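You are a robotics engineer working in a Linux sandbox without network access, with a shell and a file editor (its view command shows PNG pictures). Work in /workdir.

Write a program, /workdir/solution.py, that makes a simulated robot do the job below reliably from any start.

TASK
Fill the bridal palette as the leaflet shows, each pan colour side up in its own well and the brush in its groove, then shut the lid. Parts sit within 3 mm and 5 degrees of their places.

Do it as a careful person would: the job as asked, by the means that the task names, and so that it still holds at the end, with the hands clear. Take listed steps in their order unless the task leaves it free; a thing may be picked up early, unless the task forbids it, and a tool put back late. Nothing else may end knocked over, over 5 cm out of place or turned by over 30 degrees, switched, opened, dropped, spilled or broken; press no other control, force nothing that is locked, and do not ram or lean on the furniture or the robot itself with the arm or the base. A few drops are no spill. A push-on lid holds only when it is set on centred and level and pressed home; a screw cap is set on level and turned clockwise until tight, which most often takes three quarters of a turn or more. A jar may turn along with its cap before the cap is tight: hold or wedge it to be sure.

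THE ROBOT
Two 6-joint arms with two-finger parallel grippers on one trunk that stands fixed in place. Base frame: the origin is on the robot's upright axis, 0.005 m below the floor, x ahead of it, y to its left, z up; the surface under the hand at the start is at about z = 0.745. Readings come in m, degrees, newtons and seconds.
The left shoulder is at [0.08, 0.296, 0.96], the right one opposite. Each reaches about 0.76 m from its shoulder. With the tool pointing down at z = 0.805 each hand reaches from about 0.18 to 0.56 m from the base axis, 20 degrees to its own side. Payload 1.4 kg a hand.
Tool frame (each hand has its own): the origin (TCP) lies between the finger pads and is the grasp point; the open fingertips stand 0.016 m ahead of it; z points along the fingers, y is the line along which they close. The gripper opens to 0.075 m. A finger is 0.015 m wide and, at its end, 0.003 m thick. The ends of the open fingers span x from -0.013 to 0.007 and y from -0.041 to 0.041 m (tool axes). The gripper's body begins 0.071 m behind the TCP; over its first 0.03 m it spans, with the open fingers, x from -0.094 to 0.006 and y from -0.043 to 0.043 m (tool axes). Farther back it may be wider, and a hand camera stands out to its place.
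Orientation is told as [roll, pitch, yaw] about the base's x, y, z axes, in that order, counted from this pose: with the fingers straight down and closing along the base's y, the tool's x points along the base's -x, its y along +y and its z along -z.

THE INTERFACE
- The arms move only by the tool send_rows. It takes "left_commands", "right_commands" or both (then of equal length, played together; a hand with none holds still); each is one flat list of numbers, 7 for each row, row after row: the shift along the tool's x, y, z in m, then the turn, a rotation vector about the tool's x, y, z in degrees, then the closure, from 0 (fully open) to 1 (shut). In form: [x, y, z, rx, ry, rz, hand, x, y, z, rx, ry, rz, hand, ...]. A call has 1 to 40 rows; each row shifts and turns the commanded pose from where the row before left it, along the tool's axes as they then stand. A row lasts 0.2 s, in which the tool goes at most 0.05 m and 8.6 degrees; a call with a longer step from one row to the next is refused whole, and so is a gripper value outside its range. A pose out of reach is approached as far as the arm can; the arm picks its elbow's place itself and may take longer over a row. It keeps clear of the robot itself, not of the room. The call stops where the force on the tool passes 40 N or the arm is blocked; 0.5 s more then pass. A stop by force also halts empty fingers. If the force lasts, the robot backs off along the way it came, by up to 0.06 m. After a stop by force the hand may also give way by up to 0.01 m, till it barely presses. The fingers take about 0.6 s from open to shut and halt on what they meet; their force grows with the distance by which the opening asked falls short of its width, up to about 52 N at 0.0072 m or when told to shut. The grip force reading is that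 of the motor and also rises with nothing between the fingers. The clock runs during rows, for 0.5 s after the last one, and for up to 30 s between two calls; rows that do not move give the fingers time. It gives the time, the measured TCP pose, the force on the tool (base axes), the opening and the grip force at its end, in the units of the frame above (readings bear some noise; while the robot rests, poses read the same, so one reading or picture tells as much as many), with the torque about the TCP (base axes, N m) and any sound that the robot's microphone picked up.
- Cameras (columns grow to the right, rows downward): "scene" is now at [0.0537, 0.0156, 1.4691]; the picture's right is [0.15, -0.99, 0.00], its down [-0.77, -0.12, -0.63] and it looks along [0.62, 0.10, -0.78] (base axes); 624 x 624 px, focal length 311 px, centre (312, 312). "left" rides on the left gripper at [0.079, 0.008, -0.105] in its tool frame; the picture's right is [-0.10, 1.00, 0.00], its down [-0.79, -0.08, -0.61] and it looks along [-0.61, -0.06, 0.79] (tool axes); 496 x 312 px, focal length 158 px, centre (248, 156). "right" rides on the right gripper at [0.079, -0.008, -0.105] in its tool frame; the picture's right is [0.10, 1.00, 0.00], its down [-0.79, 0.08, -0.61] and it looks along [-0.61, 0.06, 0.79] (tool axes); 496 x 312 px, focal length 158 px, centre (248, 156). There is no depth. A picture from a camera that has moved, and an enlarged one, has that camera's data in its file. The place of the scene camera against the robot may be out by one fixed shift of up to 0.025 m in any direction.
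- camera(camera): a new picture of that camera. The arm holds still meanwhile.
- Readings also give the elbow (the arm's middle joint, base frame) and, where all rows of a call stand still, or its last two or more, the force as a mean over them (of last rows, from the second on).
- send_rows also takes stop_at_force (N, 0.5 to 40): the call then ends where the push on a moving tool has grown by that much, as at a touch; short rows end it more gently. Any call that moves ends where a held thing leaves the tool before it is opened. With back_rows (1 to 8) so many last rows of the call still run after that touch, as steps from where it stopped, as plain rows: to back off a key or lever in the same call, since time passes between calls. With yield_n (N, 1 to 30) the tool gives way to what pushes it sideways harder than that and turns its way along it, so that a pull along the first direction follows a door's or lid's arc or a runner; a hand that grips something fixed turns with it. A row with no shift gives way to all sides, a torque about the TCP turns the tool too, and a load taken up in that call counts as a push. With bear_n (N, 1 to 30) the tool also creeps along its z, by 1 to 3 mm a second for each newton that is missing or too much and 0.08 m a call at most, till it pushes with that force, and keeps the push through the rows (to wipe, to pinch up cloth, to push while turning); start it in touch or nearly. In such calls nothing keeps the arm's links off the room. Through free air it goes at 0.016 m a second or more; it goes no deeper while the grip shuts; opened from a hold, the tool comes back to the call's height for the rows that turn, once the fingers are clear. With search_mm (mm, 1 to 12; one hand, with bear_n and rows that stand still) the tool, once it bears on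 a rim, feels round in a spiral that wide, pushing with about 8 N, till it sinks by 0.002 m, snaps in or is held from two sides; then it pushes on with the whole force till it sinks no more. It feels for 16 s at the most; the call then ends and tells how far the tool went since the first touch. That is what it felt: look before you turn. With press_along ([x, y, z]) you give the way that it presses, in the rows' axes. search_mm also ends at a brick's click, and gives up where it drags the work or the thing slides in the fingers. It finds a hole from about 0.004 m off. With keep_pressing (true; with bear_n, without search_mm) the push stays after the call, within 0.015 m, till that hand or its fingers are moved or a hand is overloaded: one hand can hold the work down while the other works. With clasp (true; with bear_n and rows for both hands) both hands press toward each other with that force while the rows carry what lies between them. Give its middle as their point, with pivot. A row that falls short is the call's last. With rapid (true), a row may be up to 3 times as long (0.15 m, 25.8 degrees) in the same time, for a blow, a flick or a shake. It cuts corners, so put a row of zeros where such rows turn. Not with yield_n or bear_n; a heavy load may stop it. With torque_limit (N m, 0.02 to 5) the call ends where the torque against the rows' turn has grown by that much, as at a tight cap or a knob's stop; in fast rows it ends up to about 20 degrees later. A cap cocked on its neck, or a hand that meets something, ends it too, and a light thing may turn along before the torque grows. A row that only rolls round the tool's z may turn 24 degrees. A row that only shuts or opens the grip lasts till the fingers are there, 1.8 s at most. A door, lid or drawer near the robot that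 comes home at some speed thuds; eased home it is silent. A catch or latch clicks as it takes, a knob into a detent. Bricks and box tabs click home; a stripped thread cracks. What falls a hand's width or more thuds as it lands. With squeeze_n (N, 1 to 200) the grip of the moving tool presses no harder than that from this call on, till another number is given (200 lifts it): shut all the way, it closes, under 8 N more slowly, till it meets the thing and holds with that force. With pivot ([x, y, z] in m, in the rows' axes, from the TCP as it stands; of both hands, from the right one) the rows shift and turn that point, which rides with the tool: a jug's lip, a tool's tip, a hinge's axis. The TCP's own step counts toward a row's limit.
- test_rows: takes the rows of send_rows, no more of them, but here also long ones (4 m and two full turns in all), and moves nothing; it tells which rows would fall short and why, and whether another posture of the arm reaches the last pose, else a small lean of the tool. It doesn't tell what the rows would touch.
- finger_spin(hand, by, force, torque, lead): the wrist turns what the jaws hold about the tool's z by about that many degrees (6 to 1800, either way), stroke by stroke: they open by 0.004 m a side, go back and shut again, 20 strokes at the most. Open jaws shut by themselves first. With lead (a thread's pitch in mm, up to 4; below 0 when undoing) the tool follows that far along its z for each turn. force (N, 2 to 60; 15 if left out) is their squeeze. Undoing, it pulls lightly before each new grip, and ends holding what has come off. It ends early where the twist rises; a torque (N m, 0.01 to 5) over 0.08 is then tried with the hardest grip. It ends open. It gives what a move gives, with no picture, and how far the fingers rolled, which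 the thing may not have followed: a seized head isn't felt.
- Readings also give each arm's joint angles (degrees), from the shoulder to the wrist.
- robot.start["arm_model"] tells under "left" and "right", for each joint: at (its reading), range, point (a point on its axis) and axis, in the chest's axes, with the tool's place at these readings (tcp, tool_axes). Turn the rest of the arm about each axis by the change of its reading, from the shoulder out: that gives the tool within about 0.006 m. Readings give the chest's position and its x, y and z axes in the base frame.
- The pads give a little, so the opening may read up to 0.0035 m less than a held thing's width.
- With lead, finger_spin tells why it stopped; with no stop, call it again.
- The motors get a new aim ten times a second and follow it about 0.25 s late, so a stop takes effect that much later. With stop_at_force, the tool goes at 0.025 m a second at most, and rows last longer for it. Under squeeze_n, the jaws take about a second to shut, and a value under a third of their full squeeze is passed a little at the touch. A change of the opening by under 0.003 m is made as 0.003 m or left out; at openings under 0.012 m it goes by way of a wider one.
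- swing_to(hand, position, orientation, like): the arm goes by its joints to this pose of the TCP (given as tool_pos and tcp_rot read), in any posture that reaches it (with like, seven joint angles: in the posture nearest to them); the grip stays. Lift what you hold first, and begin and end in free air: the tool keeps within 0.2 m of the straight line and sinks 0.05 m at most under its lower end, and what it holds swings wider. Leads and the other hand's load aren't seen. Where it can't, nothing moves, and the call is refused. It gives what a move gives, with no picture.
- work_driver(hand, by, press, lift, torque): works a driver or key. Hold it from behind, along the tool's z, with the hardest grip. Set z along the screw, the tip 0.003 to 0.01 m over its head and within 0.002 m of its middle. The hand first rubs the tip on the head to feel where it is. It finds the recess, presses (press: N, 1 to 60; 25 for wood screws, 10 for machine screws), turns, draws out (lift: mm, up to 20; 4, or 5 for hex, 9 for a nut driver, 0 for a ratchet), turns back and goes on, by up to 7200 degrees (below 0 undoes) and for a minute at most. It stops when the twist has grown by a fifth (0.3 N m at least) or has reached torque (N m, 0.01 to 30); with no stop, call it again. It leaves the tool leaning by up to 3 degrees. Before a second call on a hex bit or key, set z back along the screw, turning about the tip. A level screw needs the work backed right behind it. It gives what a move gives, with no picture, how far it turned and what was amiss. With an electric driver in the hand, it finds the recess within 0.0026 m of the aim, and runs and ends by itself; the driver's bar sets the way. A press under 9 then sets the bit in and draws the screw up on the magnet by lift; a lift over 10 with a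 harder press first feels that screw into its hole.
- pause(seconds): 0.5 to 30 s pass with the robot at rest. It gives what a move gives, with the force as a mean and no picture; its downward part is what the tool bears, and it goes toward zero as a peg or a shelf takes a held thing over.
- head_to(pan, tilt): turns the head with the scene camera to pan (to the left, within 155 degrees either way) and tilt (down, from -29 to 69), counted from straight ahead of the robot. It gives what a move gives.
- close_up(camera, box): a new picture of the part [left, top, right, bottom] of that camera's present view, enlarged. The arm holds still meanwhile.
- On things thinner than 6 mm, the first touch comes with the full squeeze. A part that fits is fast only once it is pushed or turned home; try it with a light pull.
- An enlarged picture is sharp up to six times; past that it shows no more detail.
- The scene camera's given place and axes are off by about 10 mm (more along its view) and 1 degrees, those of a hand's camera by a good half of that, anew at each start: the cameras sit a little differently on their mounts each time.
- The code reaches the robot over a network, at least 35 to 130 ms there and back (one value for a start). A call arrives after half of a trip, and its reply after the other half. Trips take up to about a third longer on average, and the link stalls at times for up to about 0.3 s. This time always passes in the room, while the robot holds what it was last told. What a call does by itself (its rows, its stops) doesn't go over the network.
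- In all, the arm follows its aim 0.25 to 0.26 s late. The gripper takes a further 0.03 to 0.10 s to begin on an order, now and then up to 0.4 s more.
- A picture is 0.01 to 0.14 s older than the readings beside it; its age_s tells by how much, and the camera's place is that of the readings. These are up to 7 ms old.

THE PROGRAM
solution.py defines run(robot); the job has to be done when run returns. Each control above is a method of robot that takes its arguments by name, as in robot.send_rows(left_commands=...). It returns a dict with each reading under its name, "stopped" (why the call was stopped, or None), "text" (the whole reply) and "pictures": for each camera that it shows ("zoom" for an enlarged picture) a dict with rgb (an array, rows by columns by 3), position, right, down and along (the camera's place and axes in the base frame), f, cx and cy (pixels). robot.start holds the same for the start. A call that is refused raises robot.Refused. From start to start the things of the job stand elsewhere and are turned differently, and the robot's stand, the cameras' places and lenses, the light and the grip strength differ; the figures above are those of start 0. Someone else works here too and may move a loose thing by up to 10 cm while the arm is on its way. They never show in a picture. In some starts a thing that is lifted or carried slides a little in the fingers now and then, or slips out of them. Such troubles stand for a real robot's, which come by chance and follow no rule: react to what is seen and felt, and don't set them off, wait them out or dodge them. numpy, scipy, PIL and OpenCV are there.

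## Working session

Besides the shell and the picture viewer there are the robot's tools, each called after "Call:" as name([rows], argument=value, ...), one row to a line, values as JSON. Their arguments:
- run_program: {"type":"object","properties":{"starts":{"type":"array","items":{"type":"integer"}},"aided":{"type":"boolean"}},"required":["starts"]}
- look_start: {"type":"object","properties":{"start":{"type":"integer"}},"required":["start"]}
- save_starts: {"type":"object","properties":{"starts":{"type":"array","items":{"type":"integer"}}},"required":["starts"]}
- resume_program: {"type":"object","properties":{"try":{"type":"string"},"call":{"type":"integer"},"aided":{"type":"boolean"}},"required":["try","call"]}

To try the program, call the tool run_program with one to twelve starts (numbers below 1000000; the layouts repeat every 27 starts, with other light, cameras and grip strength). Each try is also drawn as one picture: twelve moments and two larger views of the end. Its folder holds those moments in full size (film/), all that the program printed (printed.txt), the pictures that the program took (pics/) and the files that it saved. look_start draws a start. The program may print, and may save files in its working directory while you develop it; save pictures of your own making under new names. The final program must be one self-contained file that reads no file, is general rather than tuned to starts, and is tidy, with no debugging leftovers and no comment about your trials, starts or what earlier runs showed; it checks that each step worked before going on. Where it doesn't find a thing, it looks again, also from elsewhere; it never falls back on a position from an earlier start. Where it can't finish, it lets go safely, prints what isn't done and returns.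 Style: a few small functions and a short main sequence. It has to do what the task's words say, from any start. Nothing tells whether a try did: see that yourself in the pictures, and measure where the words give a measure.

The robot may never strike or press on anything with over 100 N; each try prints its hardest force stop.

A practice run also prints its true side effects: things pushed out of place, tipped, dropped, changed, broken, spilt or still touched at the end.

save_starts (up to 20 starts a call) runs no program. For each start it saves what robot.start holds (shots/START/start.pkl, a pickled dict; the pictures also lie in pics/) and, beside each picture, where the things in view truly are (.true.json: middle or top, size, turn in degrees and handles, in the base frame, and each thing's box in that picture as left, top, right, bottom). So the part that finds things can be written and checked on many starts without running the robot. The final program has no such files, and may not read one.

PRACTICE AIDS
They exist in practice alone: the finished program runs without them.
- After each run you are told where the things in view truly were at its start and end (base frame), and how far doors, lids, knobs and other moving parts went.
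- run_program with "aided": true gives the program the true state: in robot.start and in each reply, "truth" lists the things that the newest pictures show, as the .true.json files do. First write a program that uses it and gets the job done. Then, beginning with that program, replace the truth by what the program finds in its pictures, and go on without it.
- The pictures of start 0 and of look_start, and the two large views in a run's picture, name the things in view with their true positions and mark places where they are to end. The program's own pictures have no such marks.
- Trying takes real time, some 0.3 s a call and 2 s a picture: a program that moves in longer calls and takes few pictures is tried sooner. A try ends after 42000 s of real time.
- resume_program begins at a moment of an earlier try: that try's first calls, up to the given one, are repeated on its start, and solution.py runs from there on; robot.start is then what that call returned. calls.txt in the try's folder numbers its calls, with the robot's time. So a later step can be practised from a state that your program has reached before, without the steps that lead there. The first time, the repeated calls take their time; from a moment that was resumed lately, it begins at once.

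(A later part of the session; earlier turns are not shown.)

Call:
run_program(starts=[813,814,815,817,819,820,821,822,825,831,832,833])

```text
start 813: the program ran to its end; ended at 695 s after 498 calls; force stops 0; side effects: none; picture: runs/035_start813/film.png
truly, at the start (base frame, m): bridal palette middle [0.455, -0.103, 0.756], turned -80.0 degrees; eyeshadow pan middle [0.577, -0.41, 0.762], turned 91.0 degrees; eyeshadow pan middle [0.433, 0.1, 0.762], turned 125.0 degrees; eyeshadow pan middle [0.52, -0.404, 0.762], turned 39.0 degrees; eyeshadow pan middle [0.489, 0.177, 0.762], turned 179.0 degrees; eyeshadow pan middle [0.563, 0.154, 0.762], turned 136.0 degrees; eyeshadow pan middle [0.495, 0.102, 0.762], turned -76.0 degrees; blusher pan middle [0.562, 0.069, 0.762], turned -14.0 degrees; highlighter pan middle [0.547, -0.347, 0.762], turned 2.0 degrees; eyeshadow brush middle [0.391, -0.326, 0.761], turned -48.0 degrees; palette lid middle [0.577, -0.081, 0.806], turned to 135.0 degrees (shut 0.0, open 135.0); brush board middle [0.524, -0.34, 0.759], turned -86.0 degrees; pan board middle [0.489, 0.127, 0.752], turned -88.0 degrees
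truly, at the end (base frame, m): bridal palette middle [0.37, -0.087, 0.756], turned -89.0 degrees; eyeshadow pan middle [0.406, -0.014, 0.764], turned 145.0 degrees; eyeshadow pan middle [0.407, -0.056, 0.764], turned 105.0 degrees; eyeshadow pan middle [0.408, -0.098, 0.764], turned 29.0 degrees; eyeshadow pan middle [0.364, -0.015, 0.764], turned 147.0 degrees; eyeshadow pan middle [0.367, -0.099, 0.764], turned -105.0 degrees; blusher pan middle [0.41, -0.152, 0.764], turned -179.0 degrees; highlighter pan middle [0.365, -0.152, 0.764], turned 1.0 degrees; brush board middle [0.524, -0.34, 0.759], turned -86.0 degrees; palette lid middle [0.369, -0.087, 0.775], turned to -0.0 degrees (shut 0.0, open 135.0)
truly, parts that move: palette lid turns from 0 (shut) to 135 (open) degrees: 135 at the start, -0 to 135 on the way, -0 at the end
The palette is filled and its lid is shut.

start 814: the program ran to its end; ended at 562 s after 389 calls; force stops 0; side effects: none; picture: runs/035_start814/film.png
truly, at the start (base frame, m): bridal palette middle [0.464, -0.093, 0.744], turned -96.0 degrees; eyeshadow pan middle [0.496, -0.33, 0.75], turned -92.0 degrees; eyeshadow pan middle [0.498, 0.188, 0.75], turned 10.0 degrees; eyeshadow pan middle [0.509, -0.24, 0.75], turned 89.0 degrees; eyeshadow pan middle [0.492, 0.08, 0.75], turned -62.0 degrees; eyeshadow pan middle [0.433, 0.173, 0.75], turned 96.0 degrees; eyeshadow pan middle [0.42, 0.119, 0.75], turned 10.0 degrees; blusher pan middle [0.585, 0.099, 0.75], turned 84.0 degrees; highlighter pan middle [0.445, -0.379, 0.75], turned -10.0 degrees; eyeshadow brush middle [0.416, -0.253, 0.75], turned 146.0 degrees; palette lid middle [0.588, -0.107, 0.794], turned to 135.0 degrees (shut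 0.0, open 135.0); brush board middle [0.488, -0.323, 0.747], turned -89.0 degrees; pan board middle [0.501, 0.15, 0.74], turned -85.0 degrees
truly, at the end (base frame, m): bridal palette middle [0.386, -0.071, 0.744], turned -89.0 degrees; eyeshadow pan middle [0.424, 0.002, 0.752], turned -42.0 degrees; eyeshadow pan middle [0.424, -0.041, 0.752], turned 23.0 degrees; eyeshadow pan middle [0.425, -0.083, 0.752], turned 105.0 degrees; eyeshadow pan middle [0.381, 0.001, 0.752], turned -40.0 degrees; eyeshadow pan middle [0.382, -0.041, 0.752], turned 63.0 degrees; eyeshadow pan middle [0.382, -0.083, 0.752], turned 32.0 degrees; blusher pan middle [0.425, -0.136, 0.752], turned 1.0 degrees; highlighter pan middle [0.381, -0.135, 0.752], turned 1.0 degrees; eyeshadow brush middle [0.339, -0.071, 0.752], turned -90.0 degrees; brush board middle [0.488, -0.323, 0.747], turned -89.0 degrees; pan board middle [0.501, 0.15, 0.74], turned -85.0 degrees
truly, parts that move: palette lid turns from 0 (shut) to 135 (open) degrees: 135 at the start, -0 to 135 on the way, -0 at the end
The palette is filled and its lid is shut.

start 815: the program ran to its end; ended at 703 s after 485 calls; force stops 0; side effects: none; picture: runs/035_start815/film.png
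truly, at the start (base frame, m): bridal palette middle [0.506, 0.077, 0.756], turned -80.0 degrees; eyeshadow pan middle [0.645, -0.155, 0.762], turned 112.0 degrees; eyeshadow pan middle [0.533, 0.3, 0.762], turned -87.0 degrees; eyeshadow pan middle [0.489, -0.231, 0.762], turned 52.0 degrees; eyeshadow pan middle [0.585, 0.247, 0.762], turned 35.0 degrees; eyeshadow pan middle [0.48, 0.284, 0.762], turned 101.0 degrees; eyeshadow pan middle [0.417, 0.282, 0.762], turned 102.0 degrees; blusher pan middle [0.508, 0.356, 0.762], turned -86.0 degrees; highlighter pan middle [0.674, -0.089, 0.76], turned -57.0 degrees; eyeshadow brush middle [0.381, -0.168, 0.754], turned 90.0 degrees; pan board middle [0.511, 0.295, 0.752], turned -85.0 degrees; palette lid middle [0.628, 0.099, 0.806], turned to 135.0 degrees (shut 0.0, open 135.0); brush board middle [0.547, -0.153, 0.759], turned -81.0 degrees
truly, at the end (base frame, m): bridal palette middle [0.376, 0.062, 0.756], turned -89.0 degrees; eyeshadow pan middle [0.413, 0.134, 0.764], turned 152.0 degrees; eyeshadow pan middle [0.413, 0.092, 0.764], turned -99.0 degrees; eyeshadow pan middle [0.414, 0.05, 0.764], turned 97.0 degrees; eyeshadow pan middle [0.371, 0.133, 0.764], turned 4.0 degrees; eyeshadow pan middle [0.372, 0.091, 0.764], turned 69.0 degrees; eyeshadow pan middle [0.372, 0.049, 0.764], turned 72.0 degrees; blusher pan middle [0.416, -0.003, 0.764], turned -89.0 degrees; eyeshadow brush middle [0.328, 0.061, 0.764], turned -89.0 degrees; pan board middle [0.511, 0.295, 0.752], turned -85.0 degrees
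truly, parts that move: palette lid turns from 0 (shut) to 135 (open) degrees: 135 at the start, -0 to 135 on the way, -0 at the end
The palette is filled and its lid is shut.

start 817: the program ran to its end; ended at 562 s after 396 calls; force stops 1, the hardest at 40 N; side effects: none; picture: runs/035_start817/film.png
truly, at the start (base frame, m): bridal palette middle [0.516, 0.018, 0.743], turned -89.0 degrees; eyeshadow pan middle [0.535, -0.221, 0.749], turned 13.0 degrees; eyeshadow pan middle [0.446, 0.306, 0.749], turned 178.0 degrees; eyeshadow pan middle [0.522, -0.304, 0.749], turned -67.0 degrees; eyeshadow pan middle [0.548, 0.26, 0.749], turned -55.0 degrees; eyeshadow pan middle [0.615, 0.224, 0.749], turned -68.0 degrees; eyeshadow pan middle [0.479, 0.233, 0.749], turned -165.0 degrees; blusher pan middle [0.555, 0.19, 0.749], turned -150.0 degrees; highlighter pan middle [0.635, -0.262, 0.749], turned -11.0 degrees; eyeshadow brush middle [0.477, -0.128, 0.749], turned -20.0 degrees; pan board middle [0.539, 0.25, 0.739], turned -93.0 degrees; brush board middle [0.559, -0.21, 0.746], turned -89.0 degrees; palette lid middle [0.64, 0.021, 0.793], turned to 135.0 degrees (shut 0.0, open 135.0)
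truly, at the end (base frame, m): bridal palette middle [0.377, 0.023, 0.743], turned -89.0 degrees; eyeshadow pan middle [0.413, 0.096, 0.751], turned 53.0 degrees; eyeshadow pan middle [0.414, 0.055, 0.751], turned 141.0 degrees; eyeshadow pan middle [0.415, 0.013, 0.751], turned -33.0 degrees; eyeshadow pan middle [0.37, 0.096, 0.751], turned -81.0 degrees; eyeshadow pan middle [0.372, 0.053, 0.751], turned -101.0 degrees; eyeshadow pan middle [0.373, 0.011, 0.751], turned 166.0 degrees; blusher pan middle [0.416, -0.041, 0.751], turned -179.0 degrees; highlighter pan middle [0.373, -0.042, 0.751], turned 1.0 degrees; eyeshadow brush middle [0.329, 0.021, 0.751], turned -89.0 degrees; pan board middle [0.539, 0.25, 0.739], turned -93.0 degrees; brush board middle [0.559, -0.21, 0.746], turned -89.0 degrees
truly, parts that move: palette lid turns from 0 (shut) to 135 (open) degrees: 135 at the start, -0 to 135 on the way, -0 at the end
The palette is filled and its lid is shut.

start 819: the program ran to its end; ended at 608 s after 441 calls; force stops 0; side effects: none; picture: runs/035_start819/film.png
truly, at the start (base frame, m): bridal palette middle [0.464, -0.075, 0.751], turned -94.0 degrees; eyeshadow pan middle [0.553, -0.394, 0.757], turned -54.0 degrees; eyeshadow pan middle [0.413, 0.164, 0.757], turned 9.0 degrees; eyeshadow pan middle [0.558, -0.295, 0.757], turned 19.0 degrees; eyeshadow pan middle [0.478, 0.123, 0.757], turned 27.0 degrees; eyeshadow pan middle [0.404, 0.093, 0.757], turned -52.0 degrees; eyeshadow pan middle [0.503, 0.175, 0.757], turned 103.0 degrees; blusher pan middle [0.587, 0.199, 0.757], turned -73.0 degrees; highlighter pan middle [0.408, -0.399, 0.754], turned -15.0 degrees; eyeshadow brush middle [0.404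, -0.25, 0.757], turned 53.0 degrees; palette lid middle [0.588, -0.084, 0.801], turned to 135.0 degrees (shut 0.0, open 135.0); brush board middle [0.467, -0.299, 0.754], turned -98.0 degrees; pan board middle [0.502, 0.148, 0.747], turned -94.0 degrees
truly, at the end (base frame, m): bridal palette middle [0.369, -0.054, 0.751], turned -89.0 degrees; eyeshadow pan middle [0.407, 0.018, 0.759], turned -5.0 degrees; eyeshadow pan middle [0.407, -0.024, 0.759], turned -14.0 degrees; eyeshadow pan middle [0.407, -0.066, 0.759], turned 49.0 degrees; eyeshadow pan middle [0.364, 0.018, 0.759], turned -15.0 degrees; eyeshadow pan middle [0.365, -0.024, 0.759], turned -73.0 degrees; eyeshadow pan middle [0.366, -0.066, 0.759], turned 44.0 degrees; eyeshadow brush middle [0.322, -0.056, 0.759], turned -89.0 degrees; brush board middle [0.467, -0.299, 0.754], turned -98.0 degrees; pan board middle [0.502, 0.148, 0.747], turned -94.0 degrees
truly, parts that move: palette lid turns from 0 (shut) to 135 (open) degrees: 135 at the start, -0 to 135 on the way, -0 at the end
The palette is filled and its lid is shut.

start 820: the program ran to its end; ended at 646 s after 460 calls; force stops 0; side effects: none; picture: runs/035_start820/film.png
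truly, at the start (base frame, m): bridal palette middle [0.514, -0.112, 0.751], turned -87.0 degrees; eyeshadow pan middle [0.502, -0.312, 0.757], turned 131.0 degrees; eyeshadow pan middle [0.479, 0.029, 0.757], turned -85.0 degrees; eyeshadow pan middle [0.516, -0.377, 0.757], turned -166.0 degrees; eyeshadow pan middle [0.531, 0.159, 0.757], turned 130.0 degrees; eyeshadow pan middle [0.54, 0.056, 0.757], turned 0.0 degrees; eyeshadow pan middle [0.612, 0.14, 0.757], turned 157.0 degrees; blusher pan middle [0.593, 0.032, 0.757], turned 109.0 degrees; highlighter pan middle [0.432, -0.337, 0.757], turned 31.0 degrees; eyeshadow brush middle [0.493, -0.45, 0.749], turned -3.0 degrees; pan board middle [0.534, 0.107, 0.747], turned -90.0 degrees; brush board middle [0.516, -0.344, 0.753], turned -92.0 degrees; palette lid middle [0.637, -0.106, 0.801], turned to 135.0 degrees (shut 0.0, open 135.0)
truly, at the end (base frame, m): bridal palette middle [0.388, -0.114, 0.751], turned -89.0 degrees; eyeshadow pan middle [0.426, -0.042, 0.759], turned -177.0 degrees; eyeshadow pan middle [0.426, -0.084, 0.759], turned -78.0 degrees; eyeshadow pan middle [0.426, -0.126, 0.759], turned -137.0 degrees; eyeshadow pan middle [0.384, -0.042, 0.759], turned 100.0 degrees; eyeshadow pan middle [0.384, -0.085, 0.759], turned 10.0 degrees; eyeshadow pan middle [0.384, -0.127, 0.759], turned 114.0 degrees; blusher pan middle [0.427, -0.179, 0.759], turned 91.0 degrees; highlighter pan middle [0.383, -0.18, 0.759], turned 91.0 degrees; eyeshadow brush middle [0.34, -0.116, 0.759], turned -89.0 degrees; brush board middle [0.516, -0.344, 0.753], turned -92.0 degrees; palette lid middle [0.387, -0.114, 0.769], turned to -0.0 degrees (shut 0.0, open 135.0)
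truly, parts that move: palette lid turns from 0 (shut) to 135 (open) degrees: 135 at the start, 0 to 135 on the way, -0 at the end
The palette is filled and its lid is shut.

start 821: the program ran to its end; ended at 568 s after 407 calls; force stops 0; side effects: none; picture: runs/035_start821/film.png
truly, at the start (base frame, m): bridal palette middle [0.528, 0.018, 0.752], turned -90.0 degrees; eyeshadow pan middle [0.553, -0.251, 0.758], turned -162.0 degrees; eyeshadow pan middle [0.502, 0.305, 0.758], turned -14.0 degrees; eyeshadow pan middle [0.548, -0.155, 0.758], turned 13.0 degrees; eyeshadow pan middle [0.562, 0.275, 0.758], turned 147.0 degrees; eyeshadow pan middle [0.582, 0.192, 0.758], turned -168.0 degrees; eyeshadow pan middle [0.478, 0.22, 0.758], turned -163.0 degrees; blusher pan middle [0.626, 0.255, 0.758], turned 68.0 degrees; highlighter pan middle [0.457, -0.168, 0.756], turned 79.0 degrees; eyeshadow brush middle [0.683, -0.334, 0.75], turned -164.0 degrees; brush board middle [0.596, -0.207, 0.755], turned -84.0 degrees
truly, at the end (base frame, m): bridal palette middle [0.378, 0.008, 0.752], turned -90.0 degrees; eyeshadow pan middle [0.416, 0.081, 0.76], turned -111.0 degrees; eyeshadow pan middle [0.415, -0.004, 0.76], turned -29.0 degrees; eyeshadow pan middle [0.374, -0.004, 0.76], turned 168.0 degrees; highlighter pan middle [0.372, -0.057, 0.76], turned 90.0 degrees; eyeshadow brush middle [0.33, 0.007, 0.76], turned -90.0 degrees; pan board middle [0.554, 0.241, 0.748], turned -85.0 degrees
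truly, parts that move: palette lid turns from 0 (shut) to 135 (open) degrees: 135 at the start, -0 to 135 on the way, -0 at the end
The palette is filled and its lid is shut.

start 822: the program ran to its end; ended at 685 s after 475 calls; force stops 0; side effects: none; picture: runs/035_start822/film.png
truly, at the start (base frame, m): bridal palette middle [0.488, -0.147, 0.752], turned -102.0 degrees; eyeshadow pan middle [0.496, -0.341, 0.758], turned 24.0 degrees; eyeshadow pan middle [0.528, 0.055, 0.758], turned -91.0 degrees; eyeshadow pan middle [0.429, -0.327, 0.758], turned 128.0 degrees; eyeshadow pan middle [0.614, 0.028, 0.758], turned 10.0 degrees; eyeshadow pan middle [0.456, 0.148, 0.758], turned 117.0 degrees; eyeshadow pan middle [0.452, 0.071, 0.758], turned 108.0 degrees; blusher pan middle [0.54, 0.123, 0.758], turned 64.0 degrees; highlighter pan middle [0.456, -0.495, 0.756], turned -171.0 degrees; eyeshadow brush middle [0.525, -0.4, 0.758], turned -12.0 degrees; brush board middle [0.467, -0.389, 0.755], turned -103.0 degrees
truly, at the end (base frame, m): bridal palette middle [0.36, -0.111, 0.752], turned -93.0 degrees; eyeshadow pan middle [0.4, -0.083, 0.76], turned -128.0 degrees; eyeshadow pan middle [0.36, -0.039, 0.76], turned -10.0 degrees; eyeshadow pan middle [0.358, -0.081, 0.76], turned 95.0 degrees; eyeshadow pan middle [0.356, -0.123, 0.76], turned 87.0 degrees; blusher pan middle [0.395, -0.177, 0.76], turned -93.0 degrees; brush board middle [0.467, -0.389, 0.755], turned -103.0 degrees; palette lid middle [0.359, -0.111, 0.771], turned to -0.0 degrees (shut 0.0, open 135.0)
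truly, parts that move: palette lid turns from 0 (shut) to 135 (open) degrees: 135 at the start, -0 to 135 on the way, -0 at the end
The palette is filled and its lid is shut.

start 825: the program ran to its end; ended at 600 s after 437 calls; force stops 0; side effects: none; picture: runs/035_start825/film.png
truly, at the start (base frame, m): bridal palette middle [0.487, -0.141, 0.756], turned -100.0 degrees; eyeshadow pan middle [0.505, -0.435, 0.762], turned -149.0 degrees; eyeshadow pan middle [0.489, 0.117, 0.762], turned 148.0 degrees; eyeshadow pan middle [0.588, -0.435, 0.762], turned -40.0 degrees; eyeshadow pan middle [0.549, 0.049, 0.762], turned 6.0 degrees; eyeshadow pan middle [0.608, 0.134, 0.762], turned -93.0 degrees; eyeshadow pan middle [0.552, 0.14, 0.762], turned 167.0 degrees; blusher pan middle [0.609, 0.012, 0.762], turned 73.0 degrees; highlighter pan middle [0.583, -0.314, 0.762], turned 59.0 degrees; eyeshadow brush middle [0.42, -0.46, 0.762], turned -135.0 degrees; brush board middle [0.491, -0.369, 0.759], turned -97.0 degrees
truly, at the end (base frame, m): bridal palette middle [0.354, -0.106, 0.756], turned -96.0 degrees; eyeshadow pan middle [0.395, -0.081, 0.764], turned 117.0 degrees; eyeshadow pan middle [0.358, -0.035, 0.764], turned -22.0 degrees; eyeshadow pan middle [0.349, -0.118, 0.764], turned 151.0 degrees; blusher pan middle [0.385, -0.175, 0.764], turned 84.0 degrees; highlighter pan middle [0.342, -0.17, 0.764], turned 84.0 degrees; brush board middle [0.491, -0.369, 0.759], turned -97.0 degrees; palette lid middle [0.353, -0.106, 0.774], turned to -0.0 degrees (shut 0.0, open 135.0)
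truly, parts that move: palette lid turns from 0 (shut) to 135 (open) degrees: 135 at the start, -0 to 135 on the way, -0 at the end
The palette is filled and its lid is shut.

start 831: the program ran to its end; ended at 590 s after 407 calls; force stops 0; side effects: none; picture: runs/035_start831/film.png
truly, at the start (base frame, m): bridal palette middle [0.486, -0.012, 0.755], turned -85.0 degrees; eyeshadow pan middle [0.551, -0.319, 0.761], turned -52.0 degrees; eyeshadow pan middle [0.449, 0.129, 0.761], turned 64.0 degrees; eyeshadow pan middle [0.488, -0.285, 0.761], turned -45.0 degrees; eyeshadow pan middle [0.506, 0.166, 0.761], turned -5.0 degrees; eyeshadow pan middle [0.571, 0.257, 0.761], turned -129.0 degrees; eyeshadow pan middle [0.504, 0.221, 0.761], turned 102.0 degrees; blusher pan middle [0.565, 0.159, 0.761], turned 120.0 degrees; highlighter pan middle [0.566, -0.159, 0.761], turned 112.0 degrees; eyeshadow brush middle [0.633, -0.231, 0.761], turned -4.0 degrees; brush board middle [0.531, -0.256, 0.758], turned -80.0 degrees
truly, at the end (base frame, m): bridal palette middle [0.387, -0.001, 0.755], turned -88.0 degrees; eyeshadow pan middle [0.422, 0.072, 0.763], turned 2.0 degrees; eyeshadow pan middle [0.424, 0.03, 0.763], turned 77.0 degrees; eyeshadow pan middle [0.425, -0.013, 0.763], turned -23.0 degrees; eyeshadow pan middle [0.381, 0.07, 0.763], turned -3.0 degrees; eyeshadow pan middle [0.384, -0.014, 0.763], turned 124.0 degrees; blusher pan middle [0.428, -0.065, 0.763], turned 92.0 degrees; highlighter pan middle [0.383, -0.066, 0.763], turned 92.0 degrees; eyeshadow brush middle [0.339, -0.004, 0.763], turned -88.0 degrees; brush board middle [0.531, -0.256, 0.758], turned -80.0 degrees; pan board middle [0.52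, 0.203, 0.751], turned -88.0 degrees
truly, parts that move: palette lid turns from 0 (shut) to 135 (open) degrees: 135 at the start, -0 to 135 on the way, -0 at the end
The palette is filled and its lid is shut.

start 832: the program ran to its end; ended at 654 s after 466 calls; force stops 0; side effects: none; picture: runs/035_start832/film.png
truly, at the start (base frame, m): bridal palette middle [0.531, -0.164, 0.751], turned 109.0 degrees; eyeshadow pan middle [0.545, -0.327, 0.757], turned 167.0 degrees; eyeshadow pan middle [0.455, 0.114, 0.757], turned -163.0 degrees; eyeshadow pan middle [0.549, -0.412, 0.757], turned 136.0 degrees; eyeshadow pan middle [0.528, 0.05, 0.757], turned 131.0 degrees; eyeshadow pan middle [0.596, 0.109, 0.757], turned -88.0 degrees; eyeshadow pan middle [0.439, 0.021, 0.757], turned -58.0 degrees; blusher pan middle [0.599, 0.019, 0.757], turned -93.0 degrees; highlighter pan middle [0.677, -0.471, 0.756], turned 61.0 degrees; eyeshadow brush middle [0.451, -0.392, 0.765], turned -88.0 degrees; palette lid middle [0.414, -0.204, 0.802], turned to 135.0 degrees (shut 0.0, open 135.0); brush board middle [0.542, -0.388, 0.754], turned -88.0 degrees
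truly, at the end (base frame, m): bridal palette middle [0.393, -0.15, 0.751], turned -93.0 degrees; eyeshadow pan middle [0.435, -0.08, 0.759], turned -105.0 degrees; eyeshadow pan middle [0.433, -0.122, 0.759], turned -166.0 degrees; eyeshadow pan middle [0.393, -0.078, 0.759], turned 106.0 degrees; eyeshadow pan middle [0.388, -0.162, 0.759], turned -81.0 degrees; blusher pan middle [0.428, -0.217, 0.759], turned 87.0 degrees; highlighter pan middle [0.384, -0.215, 0.759], turned 87.0 degrees; brush board middle [0.541, -0.389, 0.754], turned -88.0 degrees; palette lid middle [0.392, -0.15, 0.77], turned to -0.0 degrees (shut 0.0, open 135.0)
truly, parts that move: palette lid turns from 0 (shut) to 135 (open) degrees: 135 at the start, -0 to 135 on the way, -0 at the end
The palette is filled and its lid is shut.

start 833: the program ran to its end; ended at 573 s after 407 calls; force stops 0; side effects: none; picture: runs/035_start833/film.png
truly, at the start (base frame, m): bridal palette middle [0.481, 0.065, 0.756], turned -79.0 degrees; eyeshadow pan middle [0.52, -0.107, 0.762], turned -157.0 degrees; eyeshadow pan middle [0.408, 0.342, 0.762], turned -164.0 degrees; eyeshadow pan middle [0.584, -0.245, 0.76], turned 63.0 degrees; eyeshadow pan middle [0.507, 0.232, 0.762], turned 138.0 degrees; eyeshadow pan middle [0.577, 0.348, 0.762], turned -114.0 degrees; eyeshadow pan middle [0.445, 0.252, 0.762], turned 13.0 degrees; blusher pan middle [0.51, 0.349, 0.762], turned 173.0 degrees; highlighter pan middle [0.582, -0.072, 0.762], turned -110.0 degrees; eyeshadow brush middle [0.499, -0.225, 0.762], turned -123.0 degrees; pan board middle [0.49, 0.304, 0.752], turned -87.0 degrees; palette lid middle [0.603, 0.088, 0.806], turned to 135.0 degrees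 (shut 0.0, open 135.0); brush board middle [0.548, -0.147, 0.758], turned -84.0 degrees
truly, at the end (base frame, m): bridal palette middle [0.378, 0.072, 0.756], turned -87.0 degrees; eyeshadow pan middle [0.413, 0.145, 0.764], turned -126.0 degrees; eyeshadow pan middle [0.415, 0.103, 0.764], turned 149.0 degrees; eyeshadow pan middle [0.417, 0.062, 0.764], turned 112.0 degrees; eyeshadow pan middle [0.371, 0.144, 0.764], turned 151.0 degrees; eyeshadow pan middle [0.374, 0.06, 0.764], turned -25.0 degrees; blusher pan middle [0.418, 0.009, 0.764], turned -177.0 degrees; highlighter pan middle [0.375, 0.006, 0.764], turned -177.0 degrees; eyeshadow brush middle [0.33, 0.07, 0.764], turned -88.0 degrees; pan board middle [0.49, 0.304, 0.752], turned -87.0 degrees
truly, parts that move: palette lid turns from 0 (shut) to 135 (open) degrees: 135 at the start, -0 to 135 on the way, -0 at the end
The palette is filled and its lid is shut.
```

```bash
cd /workdir; rm -f tmp/a.png; python3 tmp/last.py runs/035_*; cat tmp/last.py | head -30; tail -32 runs/035_start817/calls.txt | tr '\n' ';'
```

```text
# last scene close-up of the open palette before the lid is handled
import sys,glob,json,cv2,numpy as np
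ims=[]
for d in sys.argv[1:]:
    F=sorted(glob.glob(d+'/pics/*_zoom.json'),key=lambda f:int(f.split('/')[-1].split('_')[0])); S=[json.load(open(f))['position'][2]>1.3 for f in F]
    i=len(F)-1
    while S[i]: i-=1
    while not S[i]: i-=1
    im=cv2.imread(F[i][:-4]+'png')[90:530,20:604]; im=cv2.resize(im,(372,280),interpolation=cv2.INTER_AREA); cv2.putText(im,d.split('start')[1],(4,16),0,.6,(0,255,255),2); ims.append(im)
while len(ims)%4: ims.append(ims[0]*0)
cv2.imwrite('tmp/a.png',np.vstack([np.hstack(ims[k:k+4]) for k in range(0,len(ims),4)]))
365 503.9 s send_rows;366 509.1 s send_rows;367 513.5 s send_rows;368 514.3 s swing_to;369 514.4 s close_up;370 520.0 s send_rows;371 522.0 s send_rows;372 523.6 s send_rows;373 525.2 s send_rows;374 526.8 s send_rows;375 528.2 s send_rows;376 532.6 s send_rows;377 533.4 s swing_to;378 533.5 s close_up;379 533.6 s close_up;380 534.5 s close_up;381 534.7 s close_up;382 534.8 s close_up;383 534.9 s close_up;384 540.9 s send_rows;385 542.9 s send_rows;386 544.3 s send_rows;387 545.7 s send_rows;388 547.3 s send_rows;389 548.9 s send_rows;390 550.5 s send_rows;391 552.1 s send_rows;392 553.7 s send_rows;393 555.3 s send_rows;394 560.5 s send_rows;395 561.4 s swing_to;396 561.5 s close_up;
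```

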